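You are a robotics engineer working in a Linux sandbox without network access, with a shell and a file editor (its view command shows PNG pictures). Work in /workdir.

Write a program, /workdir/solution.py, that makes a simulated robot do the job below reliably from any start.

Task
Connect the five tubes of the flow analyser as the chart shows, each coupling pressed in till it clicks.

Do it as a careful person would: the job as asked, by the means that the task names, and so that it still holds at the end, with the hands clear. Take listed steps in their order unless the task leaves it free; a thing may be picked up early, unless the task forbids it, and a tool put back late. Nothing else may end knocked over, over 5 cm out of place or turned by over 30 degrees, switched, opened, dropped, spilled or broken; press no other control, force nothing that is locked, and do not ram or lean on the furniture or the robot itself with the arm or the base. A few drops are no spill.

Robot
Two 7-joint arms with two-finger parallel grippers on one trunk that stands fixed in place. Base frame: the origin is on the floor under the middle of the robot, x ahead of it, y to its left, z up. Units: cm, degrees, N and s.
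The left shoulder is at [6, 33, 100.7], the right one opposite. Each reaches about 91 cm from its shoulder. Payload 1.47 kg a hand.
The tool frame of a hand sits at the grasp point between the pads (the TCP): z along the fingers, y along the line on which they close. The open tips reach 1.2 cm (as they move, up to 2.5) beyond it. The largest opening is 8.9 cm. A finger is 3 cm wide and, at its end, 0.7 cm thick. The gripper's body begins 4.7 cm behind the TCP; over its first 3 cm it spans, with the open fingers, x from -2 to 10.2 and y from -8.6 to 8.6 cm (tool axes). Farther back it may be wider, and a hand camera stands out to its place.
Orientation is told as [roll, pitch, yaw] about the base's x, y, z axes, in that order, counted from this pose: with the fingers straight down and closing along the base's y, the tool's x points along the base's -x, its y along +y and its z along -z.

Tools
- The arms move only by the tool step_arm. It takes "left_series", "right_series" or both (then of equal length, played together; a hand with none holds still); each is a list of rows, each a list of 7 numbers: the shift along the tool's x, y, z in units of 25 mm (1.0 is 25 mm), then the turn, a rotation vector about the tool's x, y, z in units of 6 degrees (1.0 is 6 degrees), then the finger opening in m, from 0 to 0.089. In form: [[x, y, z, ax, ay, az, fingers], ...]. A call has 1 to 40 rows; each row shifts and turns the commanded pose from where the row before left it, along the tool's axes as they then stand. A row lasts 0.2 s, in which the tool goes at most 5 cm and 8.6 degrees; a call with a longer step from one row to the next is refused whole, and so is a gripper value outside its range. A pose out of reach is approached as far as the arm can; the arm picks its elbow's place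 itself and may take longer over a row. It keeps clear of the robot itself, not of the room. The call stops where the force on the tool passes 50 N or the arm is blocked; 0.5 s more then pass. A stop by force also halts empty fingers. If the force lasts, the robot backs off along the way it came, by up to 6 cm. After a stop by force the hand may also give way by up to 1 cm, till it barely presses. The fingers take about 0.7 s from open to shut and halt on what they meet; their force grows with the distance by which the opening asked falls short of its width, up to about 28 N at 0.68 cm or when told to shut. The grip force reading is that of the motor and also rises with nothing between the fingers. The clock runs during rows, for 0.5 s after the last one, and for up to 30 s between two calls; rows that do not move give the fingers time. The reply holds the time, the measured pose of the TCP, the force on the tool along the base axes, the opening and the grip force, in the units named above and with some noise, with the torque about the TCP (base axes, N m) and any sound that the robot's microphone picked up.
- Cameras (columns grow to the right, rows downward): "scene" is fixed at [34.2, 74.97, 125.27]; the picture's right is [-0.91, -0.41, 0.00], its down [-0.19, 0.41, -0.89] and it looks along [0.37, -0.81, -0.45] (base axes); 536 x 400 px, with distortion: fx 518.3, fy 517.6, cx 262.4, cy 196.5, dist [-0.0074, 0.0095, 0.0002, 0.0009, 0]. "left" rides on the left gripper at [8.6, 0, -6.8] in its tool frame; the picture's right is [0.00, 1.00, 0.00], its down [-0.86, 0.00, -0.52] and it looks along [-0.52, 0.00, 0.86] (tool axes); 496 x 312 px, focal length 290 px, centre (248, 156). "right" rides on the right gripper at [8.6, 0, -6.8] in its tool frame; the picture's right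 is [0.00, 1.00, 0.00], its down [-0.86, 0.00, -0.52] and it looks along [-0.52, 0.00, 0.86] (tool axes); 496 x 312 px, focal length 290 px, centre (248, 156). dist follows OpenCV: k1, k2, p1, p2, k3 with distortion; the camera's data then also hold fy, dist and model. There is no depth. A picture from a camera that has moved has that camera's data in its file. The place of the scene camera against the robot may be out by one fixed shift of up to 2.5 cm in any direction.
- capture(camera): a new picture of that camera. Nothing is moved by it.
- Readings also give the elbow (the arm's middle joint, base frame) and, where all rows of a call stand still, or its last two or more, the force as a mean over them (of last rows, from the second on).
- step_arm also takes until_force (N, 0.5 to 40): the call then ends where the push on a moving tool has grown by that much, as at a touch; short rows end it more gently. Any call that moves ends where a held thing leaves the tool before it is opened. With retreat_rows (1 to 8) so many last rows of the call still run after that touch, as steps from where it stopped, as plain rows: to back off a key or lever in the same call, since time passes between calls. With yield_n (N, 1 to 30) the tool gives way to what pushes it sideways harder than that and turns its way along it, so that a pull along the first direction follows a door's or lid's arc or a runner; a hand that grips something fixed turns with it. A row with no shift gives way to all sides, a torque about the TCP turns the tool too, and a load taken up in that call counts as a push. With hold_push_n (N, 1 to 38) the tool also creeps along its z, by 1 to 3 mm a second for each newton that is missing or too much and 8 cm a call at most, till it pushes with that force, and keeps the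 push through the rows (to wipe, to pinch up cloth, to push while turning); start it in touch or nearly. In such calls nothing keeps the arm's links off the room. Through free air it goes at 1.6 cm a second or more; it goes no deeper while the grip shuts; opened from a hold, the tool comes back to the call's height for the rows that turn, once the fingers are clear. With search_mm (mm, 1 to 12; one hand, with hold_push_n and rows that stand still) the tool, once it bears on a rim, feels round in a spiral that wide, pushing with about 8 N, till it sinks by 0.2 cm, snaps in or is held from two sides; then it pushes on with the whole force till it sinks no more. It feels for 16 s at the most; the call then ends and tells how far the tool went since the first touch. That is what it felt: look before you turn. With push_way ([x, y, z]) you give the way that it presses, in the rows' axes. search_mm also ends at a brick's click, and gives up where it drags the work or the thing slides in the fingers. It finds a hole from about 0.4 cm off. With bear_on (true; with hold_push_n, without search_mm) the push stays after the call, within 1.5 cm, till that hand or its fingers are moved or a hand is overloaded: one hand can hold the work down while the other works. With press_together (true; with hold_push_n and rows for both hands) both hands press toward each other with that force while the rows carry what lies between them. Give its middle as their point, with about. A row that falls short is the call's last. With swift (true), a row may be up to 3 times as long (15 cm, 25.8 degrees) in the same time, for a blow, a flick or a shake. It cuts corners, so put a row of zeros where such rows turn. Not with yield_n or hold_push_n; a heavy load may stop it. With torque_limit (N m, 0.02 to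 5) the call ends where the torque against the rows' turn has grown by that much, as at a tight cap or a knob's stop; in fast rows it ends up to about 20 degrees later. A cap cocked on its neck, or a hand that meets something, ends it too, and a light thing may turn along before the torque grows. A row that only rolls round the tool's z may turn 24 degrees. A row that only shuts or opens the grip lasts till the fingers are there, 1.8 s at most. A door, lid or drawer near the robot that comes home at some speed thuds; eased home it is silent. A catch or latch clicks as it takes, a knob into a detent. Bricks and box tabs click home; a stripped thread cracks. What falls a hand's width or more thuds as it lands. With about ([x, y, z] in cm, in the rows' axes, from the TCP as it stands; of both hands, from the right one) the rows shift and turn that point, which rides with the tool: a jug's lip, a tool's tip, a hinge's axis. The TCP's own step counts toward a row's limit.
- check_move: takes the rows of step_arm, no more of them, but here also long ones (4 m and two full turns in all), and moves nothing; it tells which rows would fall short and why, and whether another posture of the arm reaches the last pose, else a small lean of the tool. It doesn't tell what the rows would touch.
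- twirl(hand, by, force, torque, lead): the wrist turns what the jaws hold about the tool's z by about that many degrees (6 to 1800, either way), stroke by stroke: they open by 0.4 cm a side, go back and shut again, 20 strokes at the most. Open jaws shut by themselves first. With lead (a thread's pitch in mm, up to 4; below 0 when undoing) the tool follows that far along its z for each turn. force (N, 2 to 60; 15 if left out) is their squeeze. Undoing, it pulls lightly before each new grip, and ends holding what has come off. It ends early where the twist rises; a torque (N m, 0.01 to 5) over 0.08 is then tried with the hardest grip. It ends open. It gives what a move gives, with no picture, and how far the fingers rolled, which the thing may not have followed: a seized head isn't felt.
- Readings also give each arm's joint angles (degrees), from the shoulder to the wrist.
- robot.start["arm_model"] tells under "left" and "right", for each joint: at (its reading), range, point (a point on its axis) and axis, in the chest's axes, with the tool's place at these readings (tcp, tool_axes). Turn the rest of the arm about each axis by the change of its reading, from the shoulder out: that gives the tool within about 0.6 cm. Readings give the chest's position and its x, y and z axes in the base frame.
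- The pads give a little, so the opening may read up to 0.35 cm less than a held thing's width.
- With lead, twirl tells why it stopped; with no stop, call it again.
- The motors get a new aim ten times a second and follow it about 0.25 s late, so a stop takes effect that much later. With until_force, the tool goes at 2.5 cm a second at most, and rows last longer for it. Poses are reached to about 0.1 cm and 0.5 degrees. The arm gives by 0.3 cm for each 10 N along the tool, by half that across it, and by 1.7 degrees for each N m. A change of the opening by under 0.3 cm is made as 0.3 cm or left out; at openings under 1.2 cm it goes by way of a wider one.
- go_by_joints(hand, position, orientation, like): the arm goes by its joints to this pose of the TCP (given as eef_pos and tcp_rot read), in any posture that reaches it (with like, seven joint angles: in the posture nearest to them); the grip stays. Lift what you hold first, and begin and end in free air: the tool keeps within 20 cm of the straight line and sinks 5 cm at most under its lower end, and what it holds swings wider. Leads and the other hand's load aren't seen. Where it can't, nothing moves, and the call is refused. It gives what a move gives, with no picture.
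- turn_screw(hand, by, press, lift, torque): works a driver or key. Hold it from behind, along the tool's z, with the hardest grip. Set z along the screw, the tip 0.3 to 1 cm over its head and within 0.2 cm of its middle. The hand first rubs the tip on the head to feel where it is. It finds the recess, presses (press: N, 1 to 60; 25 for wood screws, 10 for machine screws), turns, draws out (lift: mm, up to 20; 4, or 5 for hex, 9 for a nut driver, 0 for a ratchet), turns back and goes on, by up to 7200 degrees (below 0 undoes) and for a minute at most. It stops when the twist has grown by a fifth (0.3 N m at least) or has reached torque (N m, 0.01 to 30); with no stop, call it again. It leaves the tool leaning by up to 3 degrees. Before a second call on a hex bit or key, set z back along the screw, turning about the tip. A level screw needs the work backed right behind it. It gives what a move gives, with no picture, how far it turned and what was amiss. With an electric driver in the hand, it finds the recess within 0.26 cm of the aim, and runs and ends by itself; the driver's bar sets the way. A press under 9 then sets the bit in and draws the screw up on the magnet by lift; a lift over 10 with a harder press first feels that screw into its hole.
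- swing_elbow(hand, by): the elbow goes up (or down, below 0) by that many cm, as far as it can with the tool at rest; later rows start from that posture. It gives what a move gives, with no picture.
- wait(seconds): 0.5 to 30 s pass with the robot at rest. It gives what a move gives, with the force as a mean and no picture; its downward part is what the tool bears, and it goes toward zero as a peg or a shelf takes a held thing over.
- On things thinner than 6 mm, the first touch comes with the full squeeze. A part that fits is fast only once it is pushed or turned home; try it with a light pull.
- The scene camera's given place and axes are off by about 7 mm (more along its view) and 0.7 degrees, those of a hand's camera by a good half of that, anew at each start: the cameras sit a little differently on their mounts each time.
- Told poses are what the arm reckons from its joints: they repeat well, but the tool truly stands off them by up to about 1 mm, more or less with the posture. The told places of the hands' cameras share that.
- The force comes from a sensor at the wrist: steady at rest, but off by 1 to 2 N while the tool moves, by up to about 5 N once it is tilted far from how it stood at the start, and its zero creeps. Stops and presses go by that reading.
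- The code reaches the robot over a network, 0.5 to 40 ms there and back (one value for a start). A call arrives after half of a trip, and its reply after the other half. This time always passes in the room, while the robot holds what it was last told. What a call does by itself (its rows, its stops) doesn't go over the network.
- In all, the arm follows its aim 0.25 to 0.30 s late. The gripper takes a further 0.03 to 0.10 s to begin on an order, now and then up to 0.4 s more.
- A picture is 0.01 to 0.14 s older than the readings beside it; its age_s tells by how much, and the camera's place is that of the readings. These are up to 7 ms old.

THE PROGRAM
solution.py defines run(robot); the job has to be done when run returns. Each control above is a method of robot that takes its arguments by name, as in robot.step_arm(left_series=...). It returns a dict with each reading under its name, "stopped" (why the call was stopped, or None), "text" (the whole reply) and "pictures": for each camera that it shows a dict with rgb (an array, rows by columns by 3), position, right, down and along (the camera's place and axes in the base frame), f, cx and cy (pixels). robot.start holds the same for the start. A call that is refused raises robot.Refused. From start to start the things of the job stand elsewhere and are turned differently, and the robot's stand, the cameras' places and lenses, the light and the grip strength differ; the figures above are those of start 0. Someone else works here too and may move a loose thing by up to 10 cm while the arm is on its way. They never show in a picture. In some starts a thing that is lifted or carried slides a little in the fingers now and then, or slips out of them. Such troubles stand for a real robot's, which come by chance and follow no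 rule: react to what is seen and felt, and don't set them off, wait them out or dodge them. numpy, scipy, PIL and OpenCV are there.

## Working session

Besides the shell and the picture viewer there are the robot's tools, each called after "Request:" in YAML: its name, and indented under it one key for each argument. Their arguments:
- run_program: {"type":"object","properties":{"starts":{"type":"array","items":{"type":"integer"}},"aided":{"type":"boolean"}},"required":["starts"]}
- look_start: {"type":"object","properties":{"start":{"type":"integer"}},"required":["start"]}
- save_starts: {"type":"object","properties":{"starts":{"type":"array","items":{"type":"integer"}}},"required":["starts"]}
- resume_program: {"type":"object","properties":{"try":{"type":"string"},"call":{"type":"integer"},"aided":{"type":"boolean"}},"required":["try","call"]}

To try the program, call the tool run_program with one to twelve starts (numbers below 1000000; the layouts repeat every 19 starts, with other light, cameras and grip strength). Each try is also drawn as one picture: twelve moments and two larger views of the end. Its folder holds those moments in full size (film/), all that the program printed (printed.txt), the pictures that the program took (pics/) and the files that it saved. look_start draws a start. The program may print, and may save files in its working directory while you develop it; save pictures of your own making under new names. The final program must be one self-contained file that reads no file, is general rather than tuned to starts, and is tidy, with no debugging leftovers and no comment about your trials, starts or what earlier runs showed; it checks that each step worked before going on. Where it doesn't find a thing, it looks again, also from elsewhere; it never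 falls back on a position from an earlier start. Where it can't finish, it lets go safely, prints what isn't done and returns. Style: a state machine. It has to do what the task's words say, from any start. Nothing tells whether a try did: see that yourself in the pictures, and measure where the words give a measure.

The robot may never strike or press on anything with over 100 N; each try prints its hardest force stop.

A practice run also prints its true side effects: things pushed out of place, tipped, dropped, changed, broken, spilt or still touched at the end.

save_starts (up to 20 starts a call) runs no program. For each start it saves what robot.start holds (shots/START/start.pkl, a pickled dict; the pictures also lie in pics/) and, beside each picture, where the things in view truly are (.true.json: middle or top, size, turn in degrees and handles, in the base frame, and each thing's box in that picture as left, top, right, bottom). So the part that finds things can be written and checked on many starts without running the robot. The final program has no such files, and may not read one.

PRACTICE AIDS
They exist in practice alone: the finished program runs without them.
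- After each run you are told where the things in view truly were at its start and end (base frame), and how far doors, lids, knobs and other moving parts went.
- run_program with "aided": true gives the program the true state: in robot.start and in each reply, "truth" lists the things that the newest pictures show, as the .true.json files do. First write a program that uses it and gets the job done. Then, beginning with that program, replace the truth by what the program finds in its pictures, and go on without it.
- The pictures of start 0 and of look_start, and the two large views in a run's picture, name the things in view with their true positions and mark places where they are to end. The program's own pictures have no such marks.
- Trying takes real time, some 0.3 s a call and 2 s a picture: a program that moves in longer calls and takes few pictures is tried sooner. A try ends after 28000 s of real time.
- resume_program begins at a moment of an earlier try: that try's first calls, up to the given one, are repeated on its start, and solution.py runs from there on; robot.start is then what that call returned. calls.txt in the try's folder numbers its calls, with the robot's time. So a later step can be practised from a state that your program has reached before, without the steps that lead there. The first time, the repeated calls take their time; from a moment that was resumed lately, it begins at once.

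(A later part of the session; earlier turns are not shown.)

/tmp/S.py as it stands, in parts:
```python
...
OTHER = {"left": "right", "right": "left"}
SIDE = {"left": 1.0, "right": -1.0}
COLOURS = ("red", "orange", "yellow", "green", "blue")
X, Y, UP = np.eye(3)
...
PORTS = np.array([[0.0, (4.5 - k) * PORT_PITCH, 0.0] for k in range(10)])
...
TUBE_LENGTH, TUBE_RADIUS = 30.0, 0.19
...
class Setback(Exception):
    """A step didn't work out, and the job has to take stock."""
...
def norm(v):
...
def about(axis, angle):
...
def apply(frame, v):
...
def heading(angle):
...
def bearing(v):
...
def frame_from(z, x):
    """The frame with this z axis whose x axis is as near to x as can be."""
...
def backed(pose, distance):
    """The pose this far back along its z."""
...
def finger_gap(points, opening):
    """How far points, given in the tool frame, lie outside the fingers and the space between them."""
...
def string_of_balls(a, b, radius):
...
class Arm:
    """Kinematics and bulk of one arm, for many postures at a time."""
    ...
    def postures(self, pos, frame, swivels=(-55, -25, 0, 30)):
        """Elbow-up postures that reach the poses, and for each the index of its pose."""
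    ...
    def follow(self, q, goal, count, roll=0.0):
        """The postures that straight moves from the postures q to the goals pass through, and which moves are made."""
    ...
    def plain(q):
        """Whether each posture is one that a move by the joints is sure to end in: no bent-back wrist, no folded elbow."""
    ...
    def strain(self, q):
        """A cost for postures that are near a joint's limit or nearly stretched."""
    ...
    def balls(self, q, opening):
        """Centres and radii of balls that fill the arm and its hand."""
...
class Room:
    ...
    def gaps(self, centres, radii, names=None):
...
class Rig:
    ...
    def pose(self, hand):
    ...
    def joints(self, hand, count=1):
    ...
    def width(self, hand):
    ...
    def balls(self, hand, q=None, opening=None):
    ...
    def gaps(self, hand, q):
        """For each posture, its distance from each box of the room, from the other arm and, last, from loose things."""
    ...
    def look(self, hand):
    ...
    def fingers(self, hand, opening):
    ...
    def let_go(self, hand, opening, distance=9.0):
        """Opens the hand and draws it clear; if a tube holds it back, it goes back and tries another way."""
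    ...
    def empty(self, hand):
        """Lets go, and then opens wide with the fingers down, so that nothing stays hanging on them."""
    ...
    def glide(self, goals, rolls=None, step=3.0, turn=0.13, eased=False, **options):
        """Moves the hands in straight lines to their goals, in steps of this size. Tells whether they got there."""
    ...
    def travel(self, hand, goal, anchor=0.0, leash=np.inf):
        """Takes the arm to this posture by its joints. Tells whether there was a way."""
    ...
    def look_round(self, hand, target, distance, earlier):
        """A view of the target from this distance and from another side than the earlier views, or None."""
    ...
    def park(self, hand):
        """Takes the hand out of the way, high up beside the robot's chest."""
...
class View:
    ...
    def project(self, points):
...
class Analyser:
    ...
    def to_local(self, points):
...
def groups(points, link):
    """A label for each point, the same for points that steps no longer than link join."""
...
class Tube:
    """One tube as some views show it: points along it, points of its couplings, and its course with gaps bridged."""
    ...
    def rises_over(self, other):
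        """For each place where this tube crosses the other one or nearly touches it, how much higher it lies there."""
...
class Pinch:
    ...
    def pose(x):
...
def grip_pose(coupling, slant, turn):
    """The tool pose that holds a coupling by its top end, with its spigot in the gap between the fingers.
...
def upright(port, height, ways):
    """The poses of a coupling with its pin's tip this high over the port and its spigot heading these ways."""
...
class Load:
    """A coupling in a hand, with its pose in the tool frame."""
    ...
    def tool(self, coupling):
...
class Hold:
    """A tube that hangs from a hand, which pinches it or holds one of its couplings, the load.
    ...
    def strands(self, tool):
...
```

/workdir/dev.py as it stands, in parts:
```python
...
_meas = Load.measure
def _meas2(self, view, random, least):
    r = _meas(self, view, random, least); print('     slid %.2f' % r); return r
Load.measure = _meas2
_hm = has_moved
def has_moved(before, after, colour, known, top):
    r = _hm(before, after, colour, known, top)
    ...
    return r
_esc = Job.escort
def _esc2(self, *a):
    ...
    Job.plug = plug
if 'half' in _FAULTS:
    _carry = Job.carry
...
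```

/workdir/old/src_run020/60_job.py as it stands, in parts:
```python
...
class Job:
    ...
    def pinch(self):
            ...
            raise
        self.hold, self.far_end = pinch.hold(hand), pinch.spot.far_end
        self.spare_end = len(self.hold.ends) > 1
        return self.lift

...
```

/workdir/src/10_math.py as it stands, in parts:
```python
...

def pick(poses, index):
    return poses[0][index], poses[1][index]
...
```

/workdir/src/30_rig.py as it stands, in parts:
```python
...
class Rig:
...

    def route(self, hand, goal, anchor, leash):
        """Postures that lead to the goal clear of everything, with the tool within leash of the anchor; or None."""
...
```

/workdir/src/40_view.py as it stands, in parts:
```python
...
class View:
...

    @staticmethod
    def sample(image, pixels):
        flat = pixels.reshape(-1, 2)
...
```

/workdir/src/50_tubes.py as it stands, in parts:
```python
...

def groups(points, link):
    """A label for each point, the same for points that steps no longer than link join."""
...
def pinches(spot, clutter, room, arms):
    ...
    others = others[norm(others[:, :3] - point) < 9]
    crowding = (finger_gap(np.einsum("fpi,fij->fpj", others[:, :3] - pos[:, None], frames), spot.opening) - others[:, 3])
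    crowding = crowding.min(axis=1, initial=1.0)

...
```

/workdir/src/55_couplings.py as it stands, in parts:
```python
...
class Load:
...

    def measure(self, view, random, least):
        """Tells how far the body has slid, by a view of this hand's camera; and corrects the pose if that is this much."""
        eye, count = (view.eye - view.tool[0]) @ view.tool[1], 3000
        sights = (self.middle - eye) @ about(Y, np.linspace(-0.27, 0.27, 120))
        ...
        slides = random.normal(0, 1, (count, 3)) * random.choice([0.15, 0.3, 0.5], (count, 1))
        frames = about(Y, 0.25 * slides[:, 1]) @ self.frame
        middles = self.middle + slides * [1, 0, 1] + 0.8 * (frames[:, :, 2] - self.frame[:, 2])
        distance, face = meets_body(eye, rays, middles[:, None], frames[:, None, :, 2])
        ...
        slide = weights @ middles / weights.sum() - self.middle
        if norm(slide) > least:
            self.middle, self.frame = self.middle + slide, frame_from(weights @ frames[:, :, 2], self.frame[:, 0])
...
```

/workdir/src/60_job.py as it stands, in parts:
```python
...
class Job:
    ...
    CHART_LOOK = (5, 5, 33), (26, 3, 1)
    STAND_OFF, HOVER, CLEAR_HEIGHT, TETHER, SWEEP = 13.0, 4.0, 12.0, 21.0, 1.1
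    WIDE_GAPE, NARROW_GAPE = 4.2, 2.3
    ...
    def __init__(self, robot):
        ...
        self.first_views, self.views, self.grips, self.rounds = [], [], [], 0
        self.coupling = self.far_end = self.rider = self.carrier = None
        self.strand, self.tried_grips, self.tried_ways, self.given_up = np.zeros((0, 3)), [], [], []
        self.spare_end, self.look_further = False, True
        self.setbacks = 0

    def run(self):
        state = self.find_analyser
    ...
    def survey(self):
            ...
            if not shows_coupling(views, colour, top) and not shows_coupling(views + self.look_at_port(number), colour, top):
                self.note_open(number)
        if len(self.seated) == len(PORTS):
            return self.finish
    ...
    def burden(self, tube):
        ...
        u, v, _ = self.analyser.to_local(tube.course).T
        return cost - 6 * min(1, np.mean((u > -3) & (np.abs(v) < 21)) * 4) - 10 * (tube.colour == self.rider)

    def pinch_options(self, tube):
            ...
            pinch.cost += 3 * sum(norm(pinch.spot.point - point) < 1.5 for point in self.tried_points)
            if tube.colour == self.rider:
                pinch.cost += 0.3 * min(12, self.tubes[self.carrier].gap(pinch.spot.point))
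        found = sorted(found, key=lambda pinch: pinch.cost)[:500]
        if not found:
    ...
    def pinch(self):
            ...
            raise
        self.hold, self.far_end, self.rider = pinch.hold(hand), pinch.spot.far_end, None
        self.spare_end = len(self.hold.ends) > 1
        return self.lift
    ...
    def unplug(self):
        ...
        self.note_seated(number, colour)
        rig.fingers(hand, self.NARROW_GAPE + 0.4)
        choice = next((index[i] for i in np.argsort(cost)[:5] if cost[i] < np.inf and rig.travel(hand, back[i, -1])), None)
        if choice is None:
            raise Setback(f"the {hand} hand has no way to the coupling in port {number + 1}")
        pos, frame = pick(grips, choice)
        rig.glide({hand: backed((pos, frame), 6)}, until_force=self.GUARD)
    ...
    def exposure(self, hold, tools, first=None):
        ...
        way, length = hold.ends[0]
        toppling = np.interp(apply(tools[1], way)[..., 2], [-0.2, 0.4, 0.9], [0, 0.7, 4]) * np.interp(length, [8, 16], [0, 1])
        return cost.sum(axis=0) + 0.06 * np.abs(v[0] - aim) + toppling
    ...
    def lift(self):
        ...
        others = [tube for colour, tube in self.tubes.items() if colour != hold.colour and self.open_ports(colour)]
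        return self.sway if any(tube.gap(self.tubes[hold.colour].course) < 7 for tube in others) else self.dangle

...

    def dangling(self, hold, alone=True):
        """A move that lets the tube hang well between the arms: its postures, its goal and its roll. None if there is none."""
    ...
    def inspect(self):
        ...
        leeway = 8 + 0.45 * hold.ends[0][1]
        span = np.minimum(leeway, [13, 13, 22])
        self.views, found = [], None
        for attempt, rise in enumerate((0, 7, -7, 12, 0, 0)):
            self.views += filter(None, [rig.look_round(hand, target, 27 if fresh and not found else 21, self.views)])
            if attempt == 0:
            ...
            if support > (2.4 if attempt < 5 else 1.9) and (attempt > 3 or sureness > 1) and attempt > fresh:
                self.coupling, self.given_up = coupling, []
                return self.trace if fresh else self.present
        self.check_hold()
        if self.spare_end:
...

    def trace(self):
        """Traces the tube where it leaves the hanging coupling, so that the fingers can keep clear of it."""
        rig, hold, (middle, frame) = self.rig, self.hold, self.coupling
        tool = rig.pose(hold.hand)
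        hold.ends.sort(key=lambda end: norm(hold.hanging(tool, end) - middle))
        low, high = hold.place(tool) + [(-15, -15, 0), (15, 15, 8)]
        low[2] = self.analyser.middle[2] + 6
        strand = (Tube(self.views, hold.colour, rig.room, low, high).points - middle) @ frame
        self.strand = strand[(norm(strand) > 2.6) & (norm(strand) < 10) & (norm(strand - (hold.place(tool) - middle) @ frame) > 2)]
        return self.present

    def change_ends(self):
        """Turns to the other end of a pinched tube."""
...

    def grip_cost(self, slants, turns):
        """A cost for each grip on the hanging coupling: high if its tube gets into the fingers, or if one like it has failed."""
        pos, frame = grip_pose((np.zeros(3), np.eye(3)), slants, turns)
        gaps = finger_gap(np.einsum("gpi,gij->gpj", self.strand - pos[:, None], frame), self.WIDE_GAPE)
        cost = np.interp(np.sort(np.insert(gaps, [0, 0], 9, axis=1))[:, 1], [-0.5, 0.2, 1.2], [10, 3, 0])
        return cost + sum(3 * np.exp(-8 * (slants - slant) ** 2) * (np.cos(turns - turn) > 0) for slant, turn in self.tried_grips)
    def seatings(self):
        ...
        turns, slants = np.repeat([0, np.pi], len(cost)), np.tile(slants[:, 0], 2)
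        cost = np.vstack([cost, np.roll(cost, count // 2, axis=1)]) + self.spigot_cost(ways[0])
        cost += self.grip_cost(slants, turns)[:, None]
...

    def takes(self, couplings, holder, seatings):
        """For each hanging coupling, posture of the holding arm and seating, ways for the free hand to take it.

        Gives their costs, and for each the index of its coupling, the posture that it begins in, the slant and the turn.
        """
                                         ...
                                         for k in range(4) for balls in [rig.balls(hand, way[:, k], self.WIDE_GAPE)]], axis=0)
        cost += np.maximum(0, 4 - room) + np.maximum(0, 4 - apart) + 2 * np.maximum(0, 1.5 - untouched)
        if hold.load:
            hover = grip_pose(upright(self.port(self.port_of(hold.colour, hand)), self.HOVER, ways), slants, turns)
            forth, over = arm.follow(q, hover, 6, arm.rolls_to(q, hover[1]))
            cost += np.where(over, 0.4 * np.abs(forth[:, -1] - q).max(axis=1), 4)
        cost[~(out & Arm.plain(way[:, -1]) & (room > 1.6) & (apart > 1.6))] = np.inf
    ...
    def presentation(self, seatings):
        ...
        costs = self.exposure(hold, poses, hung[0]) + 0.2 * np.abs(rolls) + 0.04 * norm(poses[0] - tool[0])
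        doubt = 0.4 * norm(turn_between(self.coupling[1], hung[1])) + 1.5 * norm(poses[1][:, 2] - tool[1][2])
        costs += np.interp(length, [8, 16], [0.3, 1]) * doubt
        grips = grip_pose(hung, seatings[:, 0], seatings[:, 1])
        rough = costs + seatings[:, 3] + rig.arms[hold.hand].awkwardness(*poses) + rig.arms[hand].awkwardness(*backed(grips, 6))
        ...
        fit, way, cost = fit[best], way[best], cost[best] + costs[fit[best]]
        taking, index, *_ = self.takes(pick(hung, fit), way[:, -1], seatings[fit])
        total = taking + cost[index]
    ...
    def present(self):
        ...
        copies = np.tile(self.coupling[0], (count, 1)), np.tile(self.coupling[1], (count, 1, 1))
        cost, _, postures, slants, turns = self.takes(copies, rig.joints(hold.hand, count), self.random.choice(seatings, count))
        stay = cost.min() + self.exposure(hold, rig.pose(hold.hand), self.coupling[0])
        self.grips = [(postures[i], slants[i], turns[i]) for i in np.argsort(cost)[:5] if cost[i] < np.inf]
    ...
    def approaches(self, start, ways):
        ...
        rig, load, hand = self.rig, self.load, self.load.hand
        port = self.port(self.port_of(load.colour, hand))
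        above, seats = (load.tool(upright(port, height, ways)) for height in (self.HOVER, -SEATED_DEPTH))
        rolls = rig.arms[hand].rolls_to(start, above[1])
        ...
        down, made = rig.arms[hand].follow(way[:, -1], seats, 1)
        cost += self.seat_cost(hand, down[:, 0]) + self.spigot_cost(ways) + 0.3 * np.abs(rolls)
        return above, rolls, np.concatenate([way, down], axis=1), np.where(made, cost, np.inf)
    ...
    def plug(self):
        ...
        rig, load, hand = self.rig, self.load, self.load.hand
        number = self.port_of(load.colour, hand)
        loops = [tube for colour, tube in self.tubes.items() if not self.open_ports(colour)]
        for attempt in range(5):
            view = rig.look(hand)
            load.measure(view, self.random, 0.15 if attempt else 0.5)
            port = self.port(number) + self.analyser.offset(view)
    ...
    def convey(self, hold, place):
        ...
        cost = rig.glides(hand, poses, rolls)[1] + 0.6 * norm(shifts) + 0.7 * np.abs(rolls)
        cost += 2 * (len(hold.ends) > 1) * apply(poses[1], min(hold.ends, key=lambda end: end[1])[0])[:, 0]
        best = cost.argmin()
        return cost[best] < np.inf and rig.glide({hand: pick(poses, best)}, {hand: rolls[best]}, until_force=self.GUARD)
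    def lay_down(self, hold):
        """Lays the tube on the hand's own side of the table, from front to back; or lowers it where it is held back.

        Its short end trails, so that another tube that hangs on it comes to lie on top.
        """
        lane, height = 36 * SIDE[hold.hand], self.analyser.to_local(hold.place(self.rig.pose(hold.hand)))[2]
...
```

```bash
cd /workdir && python3 t_zoom.py 025_start93:151,156,164,180,145,147 2>&1 | tail -1; python3 t_zoom.py 025_start93:151,156,164,145,147,334; sed -n '/\[13[0-9]\]/,/\[186\]/p' runs/025_start93/debug.txt | head -30 | cut -c1-200
```

```text
== trace [130] t239 real449
== present [130] t239 real450
     presentation 9.679044995950314 roll 243 fingers [ 0.2   0.23 -0.95] to [-1.02 -8.22 13.77] pin [ 0.64 -0.14 -0.75]
== inspect [134] t259 real488
     vs predicted [-3.49  0.43  0.56] [-5.  3. 49.] views 3
     at [-4.51 -7.78 14.33] pin [ 0.51  0.33 -0.8 ] spigot [ 0.18 -0.94 -0.27] vs hang [0.08 7.21 1.12] len 31.4  views 3
== present [140] t268 real505
== take [140] t268 real505
     fit [0.95 0.94 0.97 1.  ] moved [ 0.11 -0.02  0.02] [ 0.  0. -0.]
     fit [0.95 0.94 0.97 1.   1.  ] moved [ 0.04 -0.01 -0.01] [0. 0. 0.]
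     port 9 left in hand [-0.3   0.    2.28] slant 43+  w 1.49 at [-4.43  6.07 14.3 ]
== carry [149] t281 real526
     approach 2.3
     escort 0.0
== plug [150] t298 real567
     slid 0.23
   [153] t302 step_arm stopped=row 6 (left hand): the force on the tool changed by as much as was asked; the c heard=None  
   [154] t307 step_arm stopped=row 6 (left hand): it sank and bears again, or is held from two sides; the comm heard=None   the left tool went since the first touch: [-0.04, -0.12, -0.69]
     slid 0.31
     CLEAR
   [158] t313 step_arm stopped=row 6 (left hand): the force on the tool changed by as much as was asked; the c heard=None  
   [161] t321 step_arm stopped=row 6 (left hand): the force on the tool changed by as much as was asked; the c heard=None  
   [162] t335 step_arm stopped=row 6 (left hand): it sank and bears again, or is held from two sides; the comm heard=None   the left tool went since the first touch: [0.25, -0.78, -0.58]
     slid 0.11
     CLEAR
   [166] t342 step_arm stopped=row 5 (left hand): the force on the tool changed by as much as was asked; the c heard=None  
   [169] t350 step_arm stopped=row 7 (left hand): the force on the tool changed by as much as was asked; the c heard=None  
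   [170] t361 step_arm stopped=row 6 (left hand): it sank and bears again, or is held from two sides; the comm heard=None   the left tool went since the first touch: [-0.03, -0.3, -0.6]
     slid 0.06
     CLEAR
```

View /workdir/v/a.png

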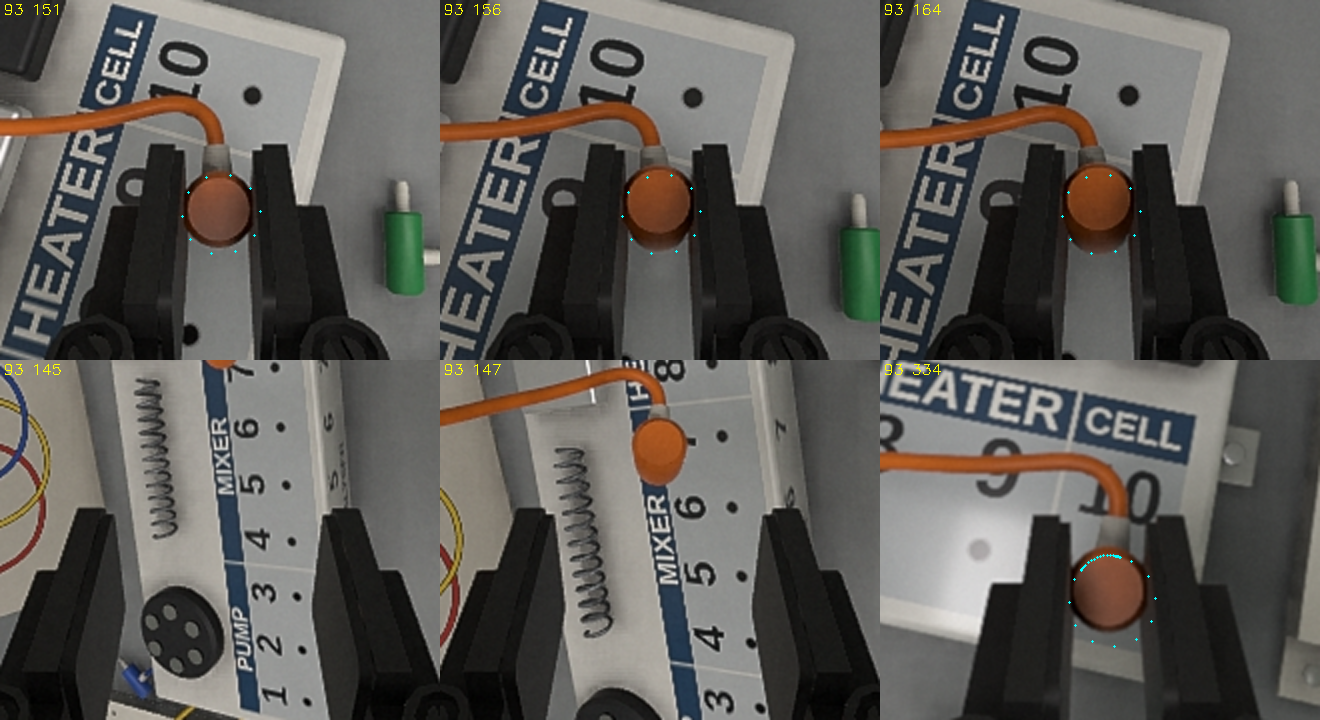

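```bash
cd /workdir && cp -r src old/src_pre026 && cat > /tmp/e.py <<'E'
from ed import *
between(C,'    def measure(self, view, random, least):','        eye, count =','''    def measure(self, view, random, pressed):
        """Corrects the pose by a view of this hand's camera, if the body has slid, or a press may have turned it."""
''')
sub(C,'''        frames = about(Y, 0.25 * slides[:, 1]) @ self.frame
''','''        frames = about(Y, 0.25 * slides[:, 1] + pressed * random.uniform(0, 0.5, count) * self.frame[0, 2]) @ self.frame
''')
sub(C,'''        if norm(slide) > least:''','''        if pressed or norm(slide) > 0.5:''')
E
python3 - < /tmp/e.py; cat ed.py; sed -n '/def measure(self, view/,/return norm/p' src/55_couplings.py
cat > /tmp/x.py <<'E'
from off import *
S=build(); ims=[];lab=[]
for name,n0,ns in (('025_start93',150,(151,156,164,172)),('025_start91',488,(489,494,502)),('025_start80',382,(383,388))):
    R=Run(S,name); j=R.job(n0); print(j.state_name)
    for k,n in enumerate(ns):
        while R.L[n][0]!='capture': n+=1
        v=R.view(n,j); r=j.load.measure(v,j.random,k>0); f=j.load.frame
        print(name,n,'%.2f'%r,j.load.middle,'slant %.0f'%np.degrees(np.arctan2(-f[0,2],f[2,2])),'tip',j.load.middle+2.75*f[:,2])
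        im=cv2.resize(v.raw[140:280,178:318,::-1],None,fx=2,fy=2,interpolation=cv2.INTER_CUBIC); m,f=j.load.coupling(v.tool)
        for p,w in zip(*S.outline(m,f[:,2],v.eye)):
            if w>.3: cv2.circle(im,tuple(((v.project(p)[0]-[178,140]+.25)*2).astype(int)),1,(255,255,0),-1)
        ims.append(im); lab.append(str(n))
sheet(ims,5,labels=lab)
E
python3 - < /tmp/x.py
```

```text
def sub(f,a,b,n=1):
    s=open(f).read(); assert s.count(a)>=1,(f,a); open(f,'w').write(s.replace(a,b) if n==0 else s.replace(a,b,n))
def between(f,a,b,new):
    s=open(f).read(); i=s.index(a); j=s.index(b,i) if b else len(s); open(f,'w').write(s[:i]+new+s[j:])
H,M,A,R,V,N,T,C,J=['/workdir/src/'+f for f in ('00_head.py','10_math.py','20_arm.py','30_rig.py','40_view.py','45_analyser.py','50_tubes.py','55_couplings.py','60_job.py')]
    def measure(self, view, random, pressed):
        """Corrects the pose by a view of this hand's camera, if the body has slid, or a press may have turned it."""
        eye, count = (view.eye - view.tool[0]) @ view.tool[1], 3000
        sights = (self.middle - eye) @ about(Y, np.linspace(-0.27, 0.27, 120))
        rays = unit(sights[:, None] + np.outer([-0.6, -0.48, -0.36, 0.36, 0.48, 0.6], Y)).reshape(-1, 3)
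        tint = view.sample(view.tint(self.colour), view.project(view.eye + rays @ view.tool[1].T)[0])
        coloured = np.interp(tint / max(0.3, np.percentile(tint, 90)), [0.25, 0.5], [0, 1])
        slides = random.normal(0, 1, (count, 3)) * random.choice([0.15, 0.3, 0.5], (count, 1))
        frames = about(Y, 0.25 * slides[:, 1] + pressed * random.uniform(0, 0.5, count) * self.frame[0, 2]) @ self.frame
        middles = self.middle + slides * [1, 0, 1] + 0.8 * (frames[:, :, 2] - self.frame[:, 2])
        distance, face = meets_body(eye, rays, middles[:, None], frames[:, None, :, 2])
        score = (np.isfinite(distance) * (coloured - np.where(face, 0.5, 1.2) * (1 - coloured))).sum(axis=1)
        weights = np.exp((score - score.max()) / 5)
        slide = weights @ middles / weights.sum() - self.middle
        if pressed or norm(slide) > 0.5:
            self.middle, self.frame = self.middle + slide, frame_from(weights @ frames[:, :, 2], self.frame[:, 0])
        return norm(slide)
plug
025_start93 151 0.08 [-0.3   0.    2.28] slant 43 tip [-2.18  0.    4.29]
025_start93 156 0.08 [-0.23  0.    2.27] slant 49 tip [-2.29  0.    4.09]
025_start93 164 0.05 [-0.21  0.    2.23] slant 53 tip [-2.42  0.    3.86]
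025_start93 172 0.07 [-0.15  0.    2.27] slant 52 tip [-2.32  0.    3.96]
plug
025_start91 489 0.15 [-0.19 -0.    1.7 ] slant 9 tip [-0.6  -0.    4.42]
025_start91 494 0.09 [-0.25  0.    1.63] slant 10 tip [-0.72  0.    4.34]
025_start91 502 0.05 [-0.22  0.    1.59] slant 10 tip [-0.71  0.    4.3 ]
plug
025_start80 383 0.13 [-0.29 -0.    2.  ] slant 23 tip [-1.38 -0.    4.53]
025_start80 388 0.21 [-0.38  0.    1.81] slant 25 tip [-1.55  0.    4.3 ]
```

```bash
cd /workdir && cat > /tmp/e.py <<'E'
from ed import *
# ---- rig
sub(R,'''    def route(self, hand, goal, anchor, leash):''','''    def line_up(self, hand, poses, distance, rate):
        """Takes the hand to this distance behind the best of these poses. Gives the index of that pose, or None.

        rate gives the costs of postures, from them and from the index of the pose that each reaches.
        """
        arm = self.arms[hand]
        q, index = arm.postures(*poses)
        if not len(q):
            return None
        way, made = arm.follow(q, backed(pick(poses, index), distance), 2)
        fit = made & Arm.plain(way[:, -1]) & (self.gaps(hand, way[:, -1]).min(axis=1) > self.LEAST_MARGIN)
        cost = np.where(fit, rate(q, index), np.inf)
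        return next((index[i] for i in np.argsort(cost)[:5] if cost[i] < np.inf and self.travel(hand, way[i, -1])), None)

    def route(self, hand, goal, anchor, leash):''')
# ---- tubes
between(T,'def has_moved(','def groups(','')
# ---- job
sub(J,'''        self.coupling = self.far_end = self.rider = self.carrier = None
        self.strand, self.tried_grips, self.tried_ways, self.given_up = np.zeros((0, 3)), [], [], []
''','''        self.coupling = self.far_end = self.lifted = self.rider = None
        self.tried_grips, self.tried_ways, self.given_up = [], [], []
''')
sub(J,''' * 4) - 10 * (tube.colour == self.rider)''',''' * 4)''')
sub(J,'''            if tube.colour == self.rider:
                pinch.cost += 0.3 * min(12, self.tubes[self.carrier].gap(pinch.spot.point))
''','')
sub(J,'''        self.hold, self.far_end, self.rider = pinch.hold(hand), pinch.spot.far_end, None
''','''        self.hold, self.far_end = pinch.hold(hand), pinch.spot.far_end
''')
between(J,'''        self.note_open(number)
        q, index = rig.arms[hand].postures(*grips)''','''        if choice is None:''','''        rig.fingers(hand, self.NARROW_GAPE + 0.4)
        self.note_open(number)
        choice = rig.line_up(hand, grips, self.STAND_OFF, lambda q, index: self.seat_cost(hand, q) + np.abs(slants[index] - 0.4))
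        self.note_seated(number, colour)
''')
between(J,'''        return self.sway if any(''','''    def dangling(self''','''        self.partings = 0
        return self.screen if any(tube.gap(self.tubes[hold.colour].course) < 7 for tube in others) else self.dangle

    def trace_lifted(self, views):
        """Traces the lifted tube in these views, and any other loose one that hangs on it: its rider."""
        low, high = self.hold.place(self.rig.pose(self.hold.hand)) + [(-16, -16, 0), (16, 16, 8)]
        low[2] = self.analyser.middle[2] + 7
        tubes = {colour: Tube(views, colour, self.rig.room, low, high) for colour in COLOURS if self.open_ports(colour)}
        self.lifted = tubes.pop(self.hold.colour)
        self.rider = next((tube for tube in tubes.values() if len(tube.points) > 12), None)

    def screen(self):
        """Holds the tube high up beside the analyser, and looks whether it has brought another one along."""
        rig, hold, hand = self.rig, self.hold, OTHER[self.hold.hand]
        aside = np.clip(self.analyser.to_local(hold.place(rig.pose(hold.hand)))[1], -21, 21)
        self.convey(hold, (-1, aside, self.SCREEN_HEIGHT))
        self.check_hold()
        self.coupling, place = None, hold.place(rig.pose(hold.hand))
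        self.note_loose_things()
        rig.loose = np.vstack([rig.loose, string_of_balls(place, place - (place[2] - self.analyser.middle[2]) * UP, 9)])
        rig.shut(hand)
        views = []
        for _ in range(3):
            views += filter(None, [rig.look_round(hand, place - Hold.SAG * hold.longest * UP, 31, views)])
        self.trace_lifted([rig.look(hold.hand), *views])
        if self.rider:
            return self.part
        rig.park(hand)
        return self.dangle

    def catch_rider(self, hand):
        """Closes the free hand on a strand of the rider. Tells whether it has one."""
        rig, count = self.rig, 400
        points, dip = self.random.choice(self.rider.points, count), self.random.uniform(0.1, 0.8, (count, 1))
        ways = heading(bearing(points - rig.arms[hand].shoulder) + self.random.normal(0, 0.5, count))
        frames = frame_from(np.cos(dip) * ways - np.sin(dip) * UP, UP) @ about(UP, self.random.normal(0, 0.25, count))
        poses = points - frames[:, :, 2], frames
        lifted, rider = (finger_gap(seen_from(poses, tube.balls()[:, :3]), 3.0) for tube in (self.lifted, self.rider))
        costs = 8 * np.maximum(0, 1.2 - lifted.min(axis=1, initial=9)) + 0.15 * (rider < 0.3).sum(axis=1) - 0.1 * points[:, 2]

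        def rate(q, index):
            gap = rig.gaps(hand, q)[:, :-1].min(axis=1)
            return np.where(gap > 2, costs[index] + 4 * rig.arms[hand].strain(q) + np.maximum(0, 5 - gap), np.inf)

        rig.loose = np.vstack([rig.loops, self.lifted.balls()[::3], self.rider.balls()[::3]]) + [0, 0, 0, 1]
        rig.fingers(hand, 3.0)
        choice = rig.line_up(hand, poses, self.STAND_OFF, rate)
        if choice is not None and rig.glide({hand: pick(poses, choice)}, step=0.6, until_force=5):
            rig.fingers(hand, 0)
        return 0.15 < rig.width(hand) < 2.5

    def part(self):
        """The free hand draws the rider off the lifted tube, and lays it down on its own side."""
        rig, hold, hand = self.rig, self.hold, OTHER[self.hold.hand]
        self.partings += 1
        if self.partings > 4:
            raise Setback(f"the {self.rider.colour} tube doesn't come off the {hold.colour} one")
        if not self.catch_rider(hand):
            rig.let_go(hand, 3.0, self.STAND_OFF)
            return self.screen
        rider = Hold(hand, self.rider.colour, UP, [(X, TUBE_LENGTH - 4)])
        together = [(each, self.analyser.to_local(each.place(rig.pose(each.hand)))) for each in (rider, hold)]
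        if self.convey(hold, (-1, -30 * SIDE[hand], 44)) and self.convey(rider, (1, 28 * SIDE[hand], 37)):
            self.lay_down(rider)
        else:
            for each, place in together:
                self.convey(each, place)
        rig.empty(hand)
        self.check_hold()
        self.note_loose_things()
        rig.park(hand)
        return self.screen

''')
sub(J,'''    STAND_OFF, HOVER, CLEAR_HEIGHT, TETHER, SWEEP = 13.0, 4.0, 12.0, 21.0, 1.1''','''    STAND_OFF, HOVER, CLEAR_HEIGHT, SCREEN_HEIGHT, TETHER, SWEEP = 13.0, 4.0, 12.0, 46.0, 21.0, 1.1''')
sub(J,'''        self.setbacks = 0

    def run''','''        self.partings = self.setbacks = 0

    def run''')
sub(J,'''[-0.2, 0.4, 0.9], [0, 0.7, 4])''','''[-0.2, 0.4, 0.75, 1], [0, 0.7, 4, 10])''')
# inspect / trace
sub(J,'''        span = np.minimum(leeway, [13, 13, 22])
''','''        span, far = np.minimum(leeway, [16, 16, 22]), 25 + 0.27 * hold.ends[0][1]
''')
sub(J,'''target, 27 if fresh and not found else 21, self.views)''','''target, far if fresh and not found else 21, self.views)''')
sub(J,'''                self.coupling, self.given_up = coupling, []
                return self.trace if fresh else self.present
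''','''                if fresh:
                    hold.ends.sort(key=lambda end: norm(hold.hanging(tool, end) - target))
                self.coupling, self.given_up = coupling, []
                return self.trace
''')
between(J,'''    def trace(self):''','''    def change_ends(self):''','''    def trace(self):
        """Traces the tube round the hanging coupling, so that the hand can keep clear of it."""
        self.trace_lifted(self.views)
        return self.screen if self.rider else self.present

    def strand(self, nearest, farthest):
        """The traced points of the lifted tube within these distances of the hanging coupling, but for those in the hand."""
        points = self.lifted.points
        distance, held = norm(points - self.coupling[0]), self.hold.place(self.rig.pose(self.hold.hand))
        return points[(distance > nearest) & (distance < farthest) & (norm(points - held) > 2)]

''')
between(J,'''        pos, frame = grip_pose((np.zeros(3), np.eye(3)), slants, turns)''','''        cost = np.interp(np.sort(np.insert(gaps''','''        gaps = finger_gap(seen_from(grip_pose(self.coupling, slants, turns), self.strand(2.6, 8)), self.WIDE_GAPE)
''')
sub(J,'''    def takes(self, couplings, holder, seatings):
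        """For each hanging coupling, posture of the holding arm and seating, ways for the free hand to take it.

''','''    def takes(self, couplings, holder, seatings, strand):
        """For each hanging coupling, posture of the holding arm and seating, ways to take it clear of this strand.

''')
sub(J,'''        cost += np.maximum(0, 4 - room) + np.maximum(0, 4 - apart) + 2 * np.maximum(0, 1.5 - untouched)
''','''        cost += np.maximum(0, 4 - room) + np.maximum(0, 4 - apart) + 2 * np.maximum(0, 1.5 - untouched)
        for points in tube[:, 10:], strand:
            ahead = finger_gap(seen_from(pick(grips, index), points), self.WIDE_GAPE).min(axis=1, initial=9)
            cost += np.interp(ahead, [-1, 1.5], [5, 0])
''')
sub(J,'''self.takes(pick(hung, fit), way[:, -1], seatings[fit])''','''self.takes(pick(hung, fit), way[:, -1], seatings[fit], np.zeros((0, 3)))''')
sub(J,'''        cost, _, postures, slants, turns = self.takes(copies, rig.joints(hold.hand, count), self.random.choice(seatings, count))
''','''        cost, _, postures, slants, turns = self.takes(copies, rig.joints(hold.hand, count), self.random.choice(seatings, count),
                                                      self.strand(8, 25))
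''')
between(J,'''        doubt = 0.4 * norm(turn_between''','''        grips = grip_pose(hung''','''        costs += np.interp(length, [8, 16], [0.6, 2.5]) * norm(poses[1][:, 2] - tool[1][2])
''')
# spigot
between(J,'''    @staticmethod
    def spigot_cost''','''    def grip_cost''','''    def spigot_cost(self, number, ways):
        """A cost for seating a coupling with its spigot heading these ways: high if the tube leaves over an open port."""
        near = [other - number for other in range(len(PORTS)) if other not in self.seated and 0 < abs(other - number) < 3]
        cost = np.sin(ways) ** 2 + 1.2 * (1 - np.cos(ways))
        return cost + sum(4 / step ** 2 * np.maximum(0, -np.sign(step) * np.sin(ways)) ** 6 for step in near)

''')
sub(J,'self.spigot_cost(ways[0])','self.spigot_cost(number, ways[0])')
sub(J,'''        port = self.port(self.port_of(load.colour, hand))
        above, seats = (load.tool(upright(port, height, ways))''','''        number = self.port_of(load.colour, hand)
        above, seats = (load.tool(upright(self.port(number), height, ways))''')
sub(J,'self.spigot_cost(ways) + 0.3','self.spigot_cost(number, ways) + 0.3')
sub(J,'load.measure(view, self.random, 0.15 if attempt else 0.5)','load.measure(view, self.random, pressed=attempt > 0)')
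sub(J,'''        cost += 2 * (len(hold.ends) > 1) * apply(poses[1], min(hold.ends, key=lambda end: end[1])[0])[:, 0]
''','')
sub(J,'''or lowers it where it is held back.

        Its short end trails, so that another tube that hangs on it comes to lie on top.
        """''','''or lowers it where it is held back."""''')
sub(M,'''def pick(poses, index):''','''def seen_from(poses, points):
    """The points in the frame of each pose."""
    return (points - poses[0][:, None]) @ poses[1]


def pick(poses, index):''')
sub(T,'''(finger_gap(np.einsum("fpi,fij->fpj", others[:, :3] - pos[:, None], frames), spot.opening) - others[:, 3])
    crowding = crowding.min(axis=1, initial=1.0)''','''(finger_gap(seen_from((pos, frames), others[:, :3]), spot.opening) - others[:, 3]).min(axis=1, initial=1.0)''')
s=open('dev.py').read()
i=s.index('_hm = has_moved'); j=s.index('_esc = Job.escort')
s=s[:i]+'''_tl = Job.trace_lifted
def _tl2(self, views):
    _tl(self, views); print('     traced', len(self.lifted.points), *(('RIDER', self.rider.colour, len(self.rider.points), self.analyser.to_local(self.rider.points).mean(0)) if self.rider else ()))
Job.trace_lifted = _tl2
_cr = Job.catch_rider
def _cr2(self, hand):
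    r = _cr(self, hand); print('     CAUGHT', r, self.rig.width(hand), self.analyser.to_local(self.rig.pose(hand)[0])); return r
Job.catch_rider = _cr2
_cv = Job.convey
def _cv2(self, hold, place):
    r = _cv(self, hold, place); print('     convey', hold.hand, np.round(place), r, self.analyser.to_local(hold.place(self.rig.pose(hold.hand))), 'w', self.rig.width(hold.hand)); return r
Job.convey = _cv2
'''+s[j:]
s=s.replace("def _meas2(self, view, random, least):\n    r = _meas(self, view, random, least)","def _meas2(self, view, random, pressed):\n    r = _meas(self, view, random, pressed)")
open('dev.py','w').write(s)
E
python3 - < /tmp/e.py && python3 lint.py; cat fake.py; cat dbg.sh
```

```text
unused local step in glide
unused local turn in glide
unused local starts in glide
unused local fit in reach
unused local vivid in __init__
unused local margin in finger_mask
unused local side in finger_mask
unused local gate in calibrate
unused local middle in measure
unused local frame in measure
unused local colour in shows_coupling
unused local place in shows_coupling
unused local tool in strands
unused local places in survey
unused local view in survey
unused local low in survey
unused local high in survey
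unused local clutter in pinch_options
unused local made in pinch_options
unused local views in trace_lifted
unused local high in trace_lifted
unused local number in spigot_cost
unused local centres in takes
unused local radii in takes
unused local postures in present
unused local slants in present
unused local turns in present
unused local pos in move_both
unused local frame in move_both
unused local share in move_both
unused local index in ease
unused local angle in lambda
unused: []
unknown attrs: ['shape']
long lines: 7
"""kinematic dry run of the planners: python3 fake.py layouts..."""
from off import *
import time,traceback
S=build(); np.set_printoptions(suppress=True,linewidth=200,precision=1)
class Fake:
    class Refused(Exception): pass
    def __init__(s,st):
        s.start=dict(st); s.st=dict(st); s.t=0; s.arms=S.Rig(s).arms; s.q={h:np.radians(st[h+'_joint angles']) for h in S.HANDS}; s.shut=lambda h:0; s.mingap=99
    def reply(s,**k):
        for h in S.HANDS:
            p,f,_,_=s.arms[h].forward(s.q[h][None]); s.st[h+'_eef_pos']=p[0].tolist(); s.st[h+'_tcp_rot']=S.angles_from_frame(f[0]).tolist(); s.st[h+'_joint angles']=np.degrees(s.q[h]).tolist()
        return {**s.st,'stopped':None,'text':'','heard':None,'t':s.t,**k}
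    def go_by_joints(s,hand,like,**k):
        if like[5]<-20: print('   J6',round(like[5]))
        s.q[hand]=np.radians(like); s.t+=2.3; return s.reply()
    def step_arm(s,**k):
        text=''; dt=0
        for h in S.HANDS:
            rows=k.get(h+'_series')
            if not rows: continue
            p,f,_,_=s.arms[h].forward(s.q[h][None]); d=0.5
            for r in rows:
                assert S.norm(np.array(r[:3]))<=2 and S.norm(np.array(r[3:6]))<=1.43,r
                p=p+f[0]@r[:3]*2.5; f=f@S.rotation(np.radians(6)*np.array(r[3:6])); d+=max(0.2,S.norm(np.array(r[:3])) if 'until_force' in k else 0)
                q,ok=s.arms[h].inverse(p,f,s.q[h][None],5); s.q[h]=q[0]
                if not ok[0]: text='out of reach'; print('   OUT OF REACH',h); break
            s.st[h+'_gripper_width']=s.shut(h) if r[6]==0 else r[6]*100; dt=max(dt,d)
        s.t+=dt
        return s.reply(text=text,heard='snap' if 'search_mm' in k else None)
class Dummy:
    def __init__(s,rig,h): s.tool=rig.pose(h); s.eye=s.tool[0]+s.tool[1]@S.CAMERA_AT; s.axes=s.tool[1]@S.CAMERA_AXES
S.Rig.look=lambda s,h:Dummy(s,h)
S.Pinch.offset=lambda s,v:np.zeros(3); S.Load.measure=lambda s,*v:0; S.Analyser.offset=lambda s,v:np.zeros(3)
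S.fit_body=lambda v,c,g,s,slack=0:(g,[1]); S.pin_evidence=lambda *a:1; S.oriented=lambda v,c,k:(k,5)
HOOK=None; S.has_moved=lambda *a:False
def emptied(t):
    E=S.Tube.__new__(S.Tube); E.course=E.points=E.body_points=np.zeros((0,3)); E.bodies=[]; E.colour=t.colour; return E
def trial(k,seed=0,verbose=1):
    st,V,A=calibrated(S,k); r=Fake(st); job=S.Job(r); rig=job.rig; job.analyser=A; rig.room.boxes.update(room_of(S,V,A).boxes); rnd=np.random.default_rng(seed)
    job.chart=dict(red=(0,3),yellow=(1,4),blue=(2,5),green=(6,7),orange=(8,9)); W=[V[i] for i in (0,1,4,5,6,9,10,11)]
    T=traces(S,k)[2]; E=S.Tube.__new__(S.Tube); E.points=E.body_points=np.zeros((0,3)); E.bodies=[]; E.colour='red'; job.trace=lambda:job.present; job.trace.__name__='trace'
    def survey():
        if len(job.seated)==10: return job.finish
        n=[job.look(h,*p) for h in S.HANDS for p in job.SURVEY]
        if not job.seated and verbose: print('  eyes',[None if v is None else A.to_local(v.eye).round().astype(int).tolist() for v in n])
        job.tubes={c:t if job.open_ports(c) else emptied(t) for c,t in T.items()}; job.note_loose_things(); return job.pinch
    job.survey=survey
    rest={}
    def truth():
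        h=job.hold; end=h.ends[0]; tool=rig.pose(h.hand); key=(id(h),end[1]); keep.append(h)
        if key not in rest:
            side,L=end; d=S.unit(side+rnd.normal(0,0.3,3))
            pin=S.about(d,np.array(rnd.choice([-1,1])*np.pi/2+rnd.normal(0,0.5 if L<9 else 3)))@S.UP
            f=S.frame_from(pin-(pin@d)*d,-d); f=S.rotation(rnd.normal(0,0.3,3))@f
            rest[key]=d,f,(L+1.35-h.stub(L))*rnd.uniform(0.8,1),rnd.uniform(4.8,7.5)
        d,f,reach,ell=rest[key]; d=tool[1]@d; l=S.unit(d-(reach/ell)**2*S.UP)
        return h.joint(tool,end)+reach*l,S.tipping(d,l)@tool[1]@f
    keep=[]
    S.find_couplings=lambda *a:[(truth(),5,3)]
    costs=[]; _p=job.presentation
    def pres(s):
        r=_p(s); costs.extend([stay[0],r[0]]); return r
    stay=[0]; _t=job.takes
    def takes(c,h,s):
        r=_t(c,h,s)
        if len(s)==150: stay[0]=r[0].min()
        return r
    job.takes=takes
    job.presentation=pres
    spent={}; state=survey; o=[]; cur=['']
    def shut(h):
        if job.load and job.load.hand==h: return 1.5
        if job.hold and job.hold.hand==h: return 1.5 if job.hold.load else 0.3
        return {'pinch':0.3,'take':1.5}.get(cur[0],0)
    r.shut=shut
    while state:
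        name=cur[0]=state.__name__; t=time.time(); t0=r.t; before=job.coupling
        if HOOK: HOOK(name,job,r)
        try: state=state()
        except S.Setback as e:
            o.append('\n     SETBACK(%s) %s\n   '%(name,e)); job.setbacks+=1; c=(job.load or job.hold); state=job.recover
            if c is None: break
            for n in job.chart[c.colour]: job.note_seated(n,c.colour)
        spent[name]=spent.get(name,0)+r.t-t0
        if name=='inspect' and job.coupling and before: o.append('d%.0f/%.0f°'%(S.norm(job.coupling[0]-before[0]),np.degrees(S.norm(S.turn_between(before[1],job.coupling[1])))))
        if name=='pinch' and job.hold: o.append('\n   %s %s %.0f:'%(job.hold.colour,job.hold.hand,job.hold.ends[-1][1]))
        if name=='inspect' and job.coupling: o.append('L%.0f/%.0f°'%(job.hold.ends[0][1],np.degrees(np.arccos(-job.coupling[1][2,2]))))
        if name=='present': o.append('P%.0f(%s)'%(time.time()-t,','.join('%.0f'%c for c in costs))); costs.clear()
        if name in('ease','change_ends','try_again'): o.append(name.upper())
        if name=='take' and job.load: o.append('take%s s%.0f%s'%((A.to_local(job.load.coupling(rig.pose(job.load.hand))[0])-S.PORTS[job.port_of(job.load.colour,job.load.hand)]).round().astype(int).tolist(),np.degrees(np.arctan2(-job.load.frame[0,2],job.load.frame[2,2])),'+' if job.load.frame[0,0]>0 else '-'))
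        if name=='plug' and job.load: o.append('way%.0f%s'%(np.degrees(S.bearing(job.load.coupling(rig.pose(job.load.hand))[1][:,0])),'e' if job.hold else ''))
    print(k,' '.join(o),'\n   t',round(r.t),{k:round(v) for k,v in spent.items()})
if __name__=='__main__':
    for k in sys.argv[1:]:
        t=time.time(); trial(int(k)); print('   real',round(time.time()-t))
#!/bin/bash
# dbg.sh RUN [from] [to] : compact debug output
grep -v -E "^ +fit|^== (calib|read_ch|find_an|present|let_go|trace|dangle|lift)|vs predicted|closed w|posture off|REFUSED" runs/$1/debug.txt | sed -E 's/step_arm stopped=//; s/the force on the tool changed by as much as was asked; *[a-z]* *[a-z]*//; s/heard=None//; s/ real[0-9]*//; s/it sank and bears again, or is held from two sides; the com*//; s/the [a-z]* tool went since the first touch/went/; s/ vs hang \[[^]]*\]//; s/ err \[[^]]*\] tilt [^ ]* yaw [^ ]*//; s/row [0-9]* \((.)[a-z]* hand\):/\1/; s/(\.[0-9])[0-9]+/\1/g; s/ in hand .* slant/ s/; s/ w 1\.. at .*//; s/ fingers \[[^]]*\]//; s/  */ /g; s/\[ /[/g; s/.(red|orange|yellow|green|blue).: //g; s/presentation ([0-9.inf]*) roll ([-0-9]*).*/P\1 r\2/; s/ pin \[[^]]* ([-0-9.]+) ?\] spigot \[[^]]* ([-0-9.]+) ?\]/ p\1 s\2/; s/ views / v/; s/ len / L/; s/\] t[0-9]+ [lr] /] /; s/heard=snap went.*/snap/; s/ \{\(.*//; s/ \[-?[0-9.]+ -?[0-9.]+ [0-9.]+ ?\]$//' | grep -v -E '^ \[[0-9]+\] *(=None)? *$' | cut -c1-190 | awk '/^==/{printf "\n%s",$0;next}{printf " |%s",$0}' | sed 's/^== //' | sed -n "${2:-1},${3:-999}p"
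```

```bash
cd /workdir && cat > /tmp/e.py <<'E'
from ed import *
sub(J,'''        self.partings = 0
        return self.screen''','''        self.screenings = 0
        return self.screen''')
sub(J,'self.partings = self.setbacks = 0','self.screenings = self.setbacks = 0')
sub(J,'''        self.convey(hold, (-1, aside, self.SCREEN_HEIGHT))
        self.check_hold()
        self.coupling, place = None, hold.place(rig.pose(hold.hand))
''','''        if not self.convey(hold, (-1, aside, self.SCREEN_HEIGHT)) and rig.state["stopped"]:
            raise Setback(f"the {hold.colour} tube was held back")
        self.check_hold()
        self.coupling, self.screenings, place = None, self.screenings + 1, hold.place(rig.pose(hold.hand))
''')
sub(J,'''        self.partings += 1
        if self.partings > 4:''','''        if self.screenings > 5:''')
sub(J,'''        if self.convey(hold, (-1, -30 * SIDE[hand], 44)) and self.convey(rider, (1, 28 * SIDE[hand], 37)):
''','''        self.convey(hold, (-1, -30 * SIDE[hand], 44))
        if self.convey(rider, (1, 28 * SIDE[hand], 37)):
''')
sub(J,'return self.screen if self.rider else self.present','return self.screen if self.rider and self.screenings < 4 else self.present')
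f='fake.py'
sub(f,"S.Load.measure=lambda s,*v:0","S.Load.measure=lambda s,*v,**k:0")
sub(f,"job.trace=lambda:job.present; job.trace.__name__='trace'","""
    def trace_lifted(views):
        h=job.hold; tool=rig.pose(h.hand); job.lifted=emptied(E); job.rider=None
        if cur[0]=='screen':
            job.lifted.points=h.strands(tool)
            if job.screenings==1 and rnd.uniform()<RIDE:
                job.rider=emptied(E); top=h.hanging(tool,h.ends[-1]); d=S.heading(np.array(rnd.uniform(0,6.3))); z=np.arange(0.5,13,0.3)[:,None]
                job.rider.points=np.vstack([top-z*S.UP+s*d*np.minimum(1.5,z) for s in(-1,1)]); o.append('RIDER')
    job.trace_lifted=trace_lifted
    _cv=job.convey
    def convey(h,p):
        r=_cv(h,p); o.append('cv%s%s%s'%(h.hand[0],A.to_local(h.place(rig.pose(h.hand))).round().astype(int).tolist(),'' if r else 'FAIL')); return r
    job.convey=convey""")
sub(f,"def takes(c,h,s):\n        r=_t(c,h,s)","def takes(c,h,s,x):\n        r=_t(c,h,s,x)")
sub(f,"{'pinch':0.3,'take':1.5}","{'pinch':0.3,'take':1.5,'part':0.3}")
sub(f,"HOOK=None; S.has_moved=lambda *a:False","HOOK=None; RIDE=float(os.environ.get('RIDE',0))")
E
python3 - < /tmp/e.py && (RIDE=1 OMP_NUM_THREADS=1 python3 fake.py 17 > /tmp/a.txt 2>&1 & RIDE=1 OMP_NUM_THREADS=1 python3 fake.py 4 > /tmp/b.txt 2>&1; wait; cat /tmp/a.txt /tmp/b.txt)
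```

```text
  eyes [[2, 10, 39], [14, 20, 34], [8, 36, 34], [-7, 27, 35], [2, -10, 39], [14, -20, 34], [8, -36, 34], [-7, -27, 35]]
All five tubes are connected.
17 
   orange left 23: cvl[-1, -9, 46] RIDER cvl[-1, 30, 44] cvr[1, -28, 37] cvr[1, -36, 41] cvr[1, -36, 19] cvr[20, -36, 0] cvl[-1, 21, 46] L7/119° P2(inf,6) d4/40° L7/120° P1() take[2, 16, 41] s-3- L31/90° P2(inf,6) d0/4° L31/89° P1() take[1, -2, 17] s37- way143e way37 
   red left 24: cvl[-1, 15, 46] RIDER cvl[-1, 30, 44] cvr[1, -28, 37] cvr[1, -35, 41] cvr[1, -36, 19] cvr[18, -37, -1] cvl[-1, 21, 46] L6/96° P2(7,3) d1/7° L6/56° P1() take[-3, 1, 37] s14+ L31/83° P2(inf,5) d0/4° L31/83° P1() take[0, -8, 13] s26- way30e way15 
   blue left 25: cvl[-1, 7, 46] RIDER cvl[-1, 30, 44] cvr[1, -28, 37] cvr[3, -31, 1] cvl[-1, 21, 46] L5/90° P2(inf,5) d1/7° L5/77° P1() take[5, -3, 38] s9- L31/95° P2(inf,8) d0/9° L31/94° P1() take[1, -12, 14] s14- way-30e way-15 
   yellow left 24: L6/79° P4(inf,7) d0/0° L6/66° P1() take[6, -1, 31] s-9- L31/69° P1() take[-4, -8, 15] s14- way37e EASE way0 
   green right 27: L27/100° P1() take[1, 3, 16] s43- L31/72° P1() take[0, 6, 19] s-9+ way8e way83 
   t 1293 {'survey': 115, 'pinch': 62, 'lift': 90, 'screen': 123, 'part': 204, 'dangle': 38, 'inspect': 202, 'trace': 0, 'present': 51, 'take': 98, 'hand_over': 61, 'carry': 91, 'plug': 57, 'leave': 89, 'ease': 5, 'finish': 7}
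   real 82
  eyes [[2, 10, 39], [14, 20, 34], [8, 36, 34], [-7, 27, 35], [2, -10, 39], [14, -20, 34], [8, -36, 34], [-7, -27, 35]]
All five tubes are connected.
4 
   orange right 23: cvr[-1, -21, 47] RIDER cvr[-1, -30, 44] cvl[1, 28, 37] cvl[1, 36, 41] cvl[1, 36, 19] cvl[19, 37, -1] cvr[-1, -21, 46] L7/115° P2(inf,9) d1/10° L7/105° P1() take[-4, 8, 23] s37- L31/90° P1() take[1, 15, 20] s9- way-7e way135 
   green right 25: L5/113° P2(8,5) d0/1° L5/118° P1() take[1, 8, 45] s43+ L31/91° P1() take[-1, 6, 12] s43- way-105e way-67 
   blue left 25: L5/125° P2(21,6) d1/9° L5/91° P1() take[7, 1, 40] s26+ L31/86° P2(inf,7) d0/9° L31/86° P1() take[-1, -5, 12] s32- way150e way0 
   yellow left 26: cvl[-1, 20, 46] RIDER cvl[-1, 30, 44] cvr[1, -28, 37] cvr[1, -36, 41] cvr[1, -36, 19] cvr[19, -35, 0] cvl[-1, 21, 46] L4/77° P2(inf,9) d0/1° L4/97° P1() take[1, 1, 36] s32+ L31/96° P2(inf,4) d0/7° L31/96° P1() take[2, -7, 12] s-3+ way-0e way8 
   red left 25: L5/152° P2(16,5) d1/19° L5/61° P1() take[-3, -7, 41] s43+ L31/72° P2(inf,5) d0/14° L31/74° P1() take[-1, -14, 12] s3+ way-7e way8 
   t 1086 {'survey': 103, 'pinch': 60, 'lift': 80, 'screen': 67, 'part': 138, 'dangle': 48, 'inspect': 145, 'trace': 0, 'present': 55, 'take': 106, 'hand_over': 41, 'carry': 92, 'plug': 57, 'leave': 90, 'finish': 2}
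   real 64
```

```bash
cd /workdir && cat > /tmp/e.py <<'E'
from ed import *
sub('dev.py',"if 'half' in _FAULTS:","""if 'ry' in _FAULTS:
    _bu = Job.burden
    def _bu2(self, tube):
        return _bu(self, tube) - 30 * any(len(tube.rises_over(o)) > 1 for o in self.tubes.values() if o is not tube)
    Job.burden = _bu2
if 'half' in _FAULTS:""")
E
python3 - < /tmp/e.py; python3 mk.py stop=take tmax=500 setbacks=2 faults=ry
```

```text
2435 lines
```

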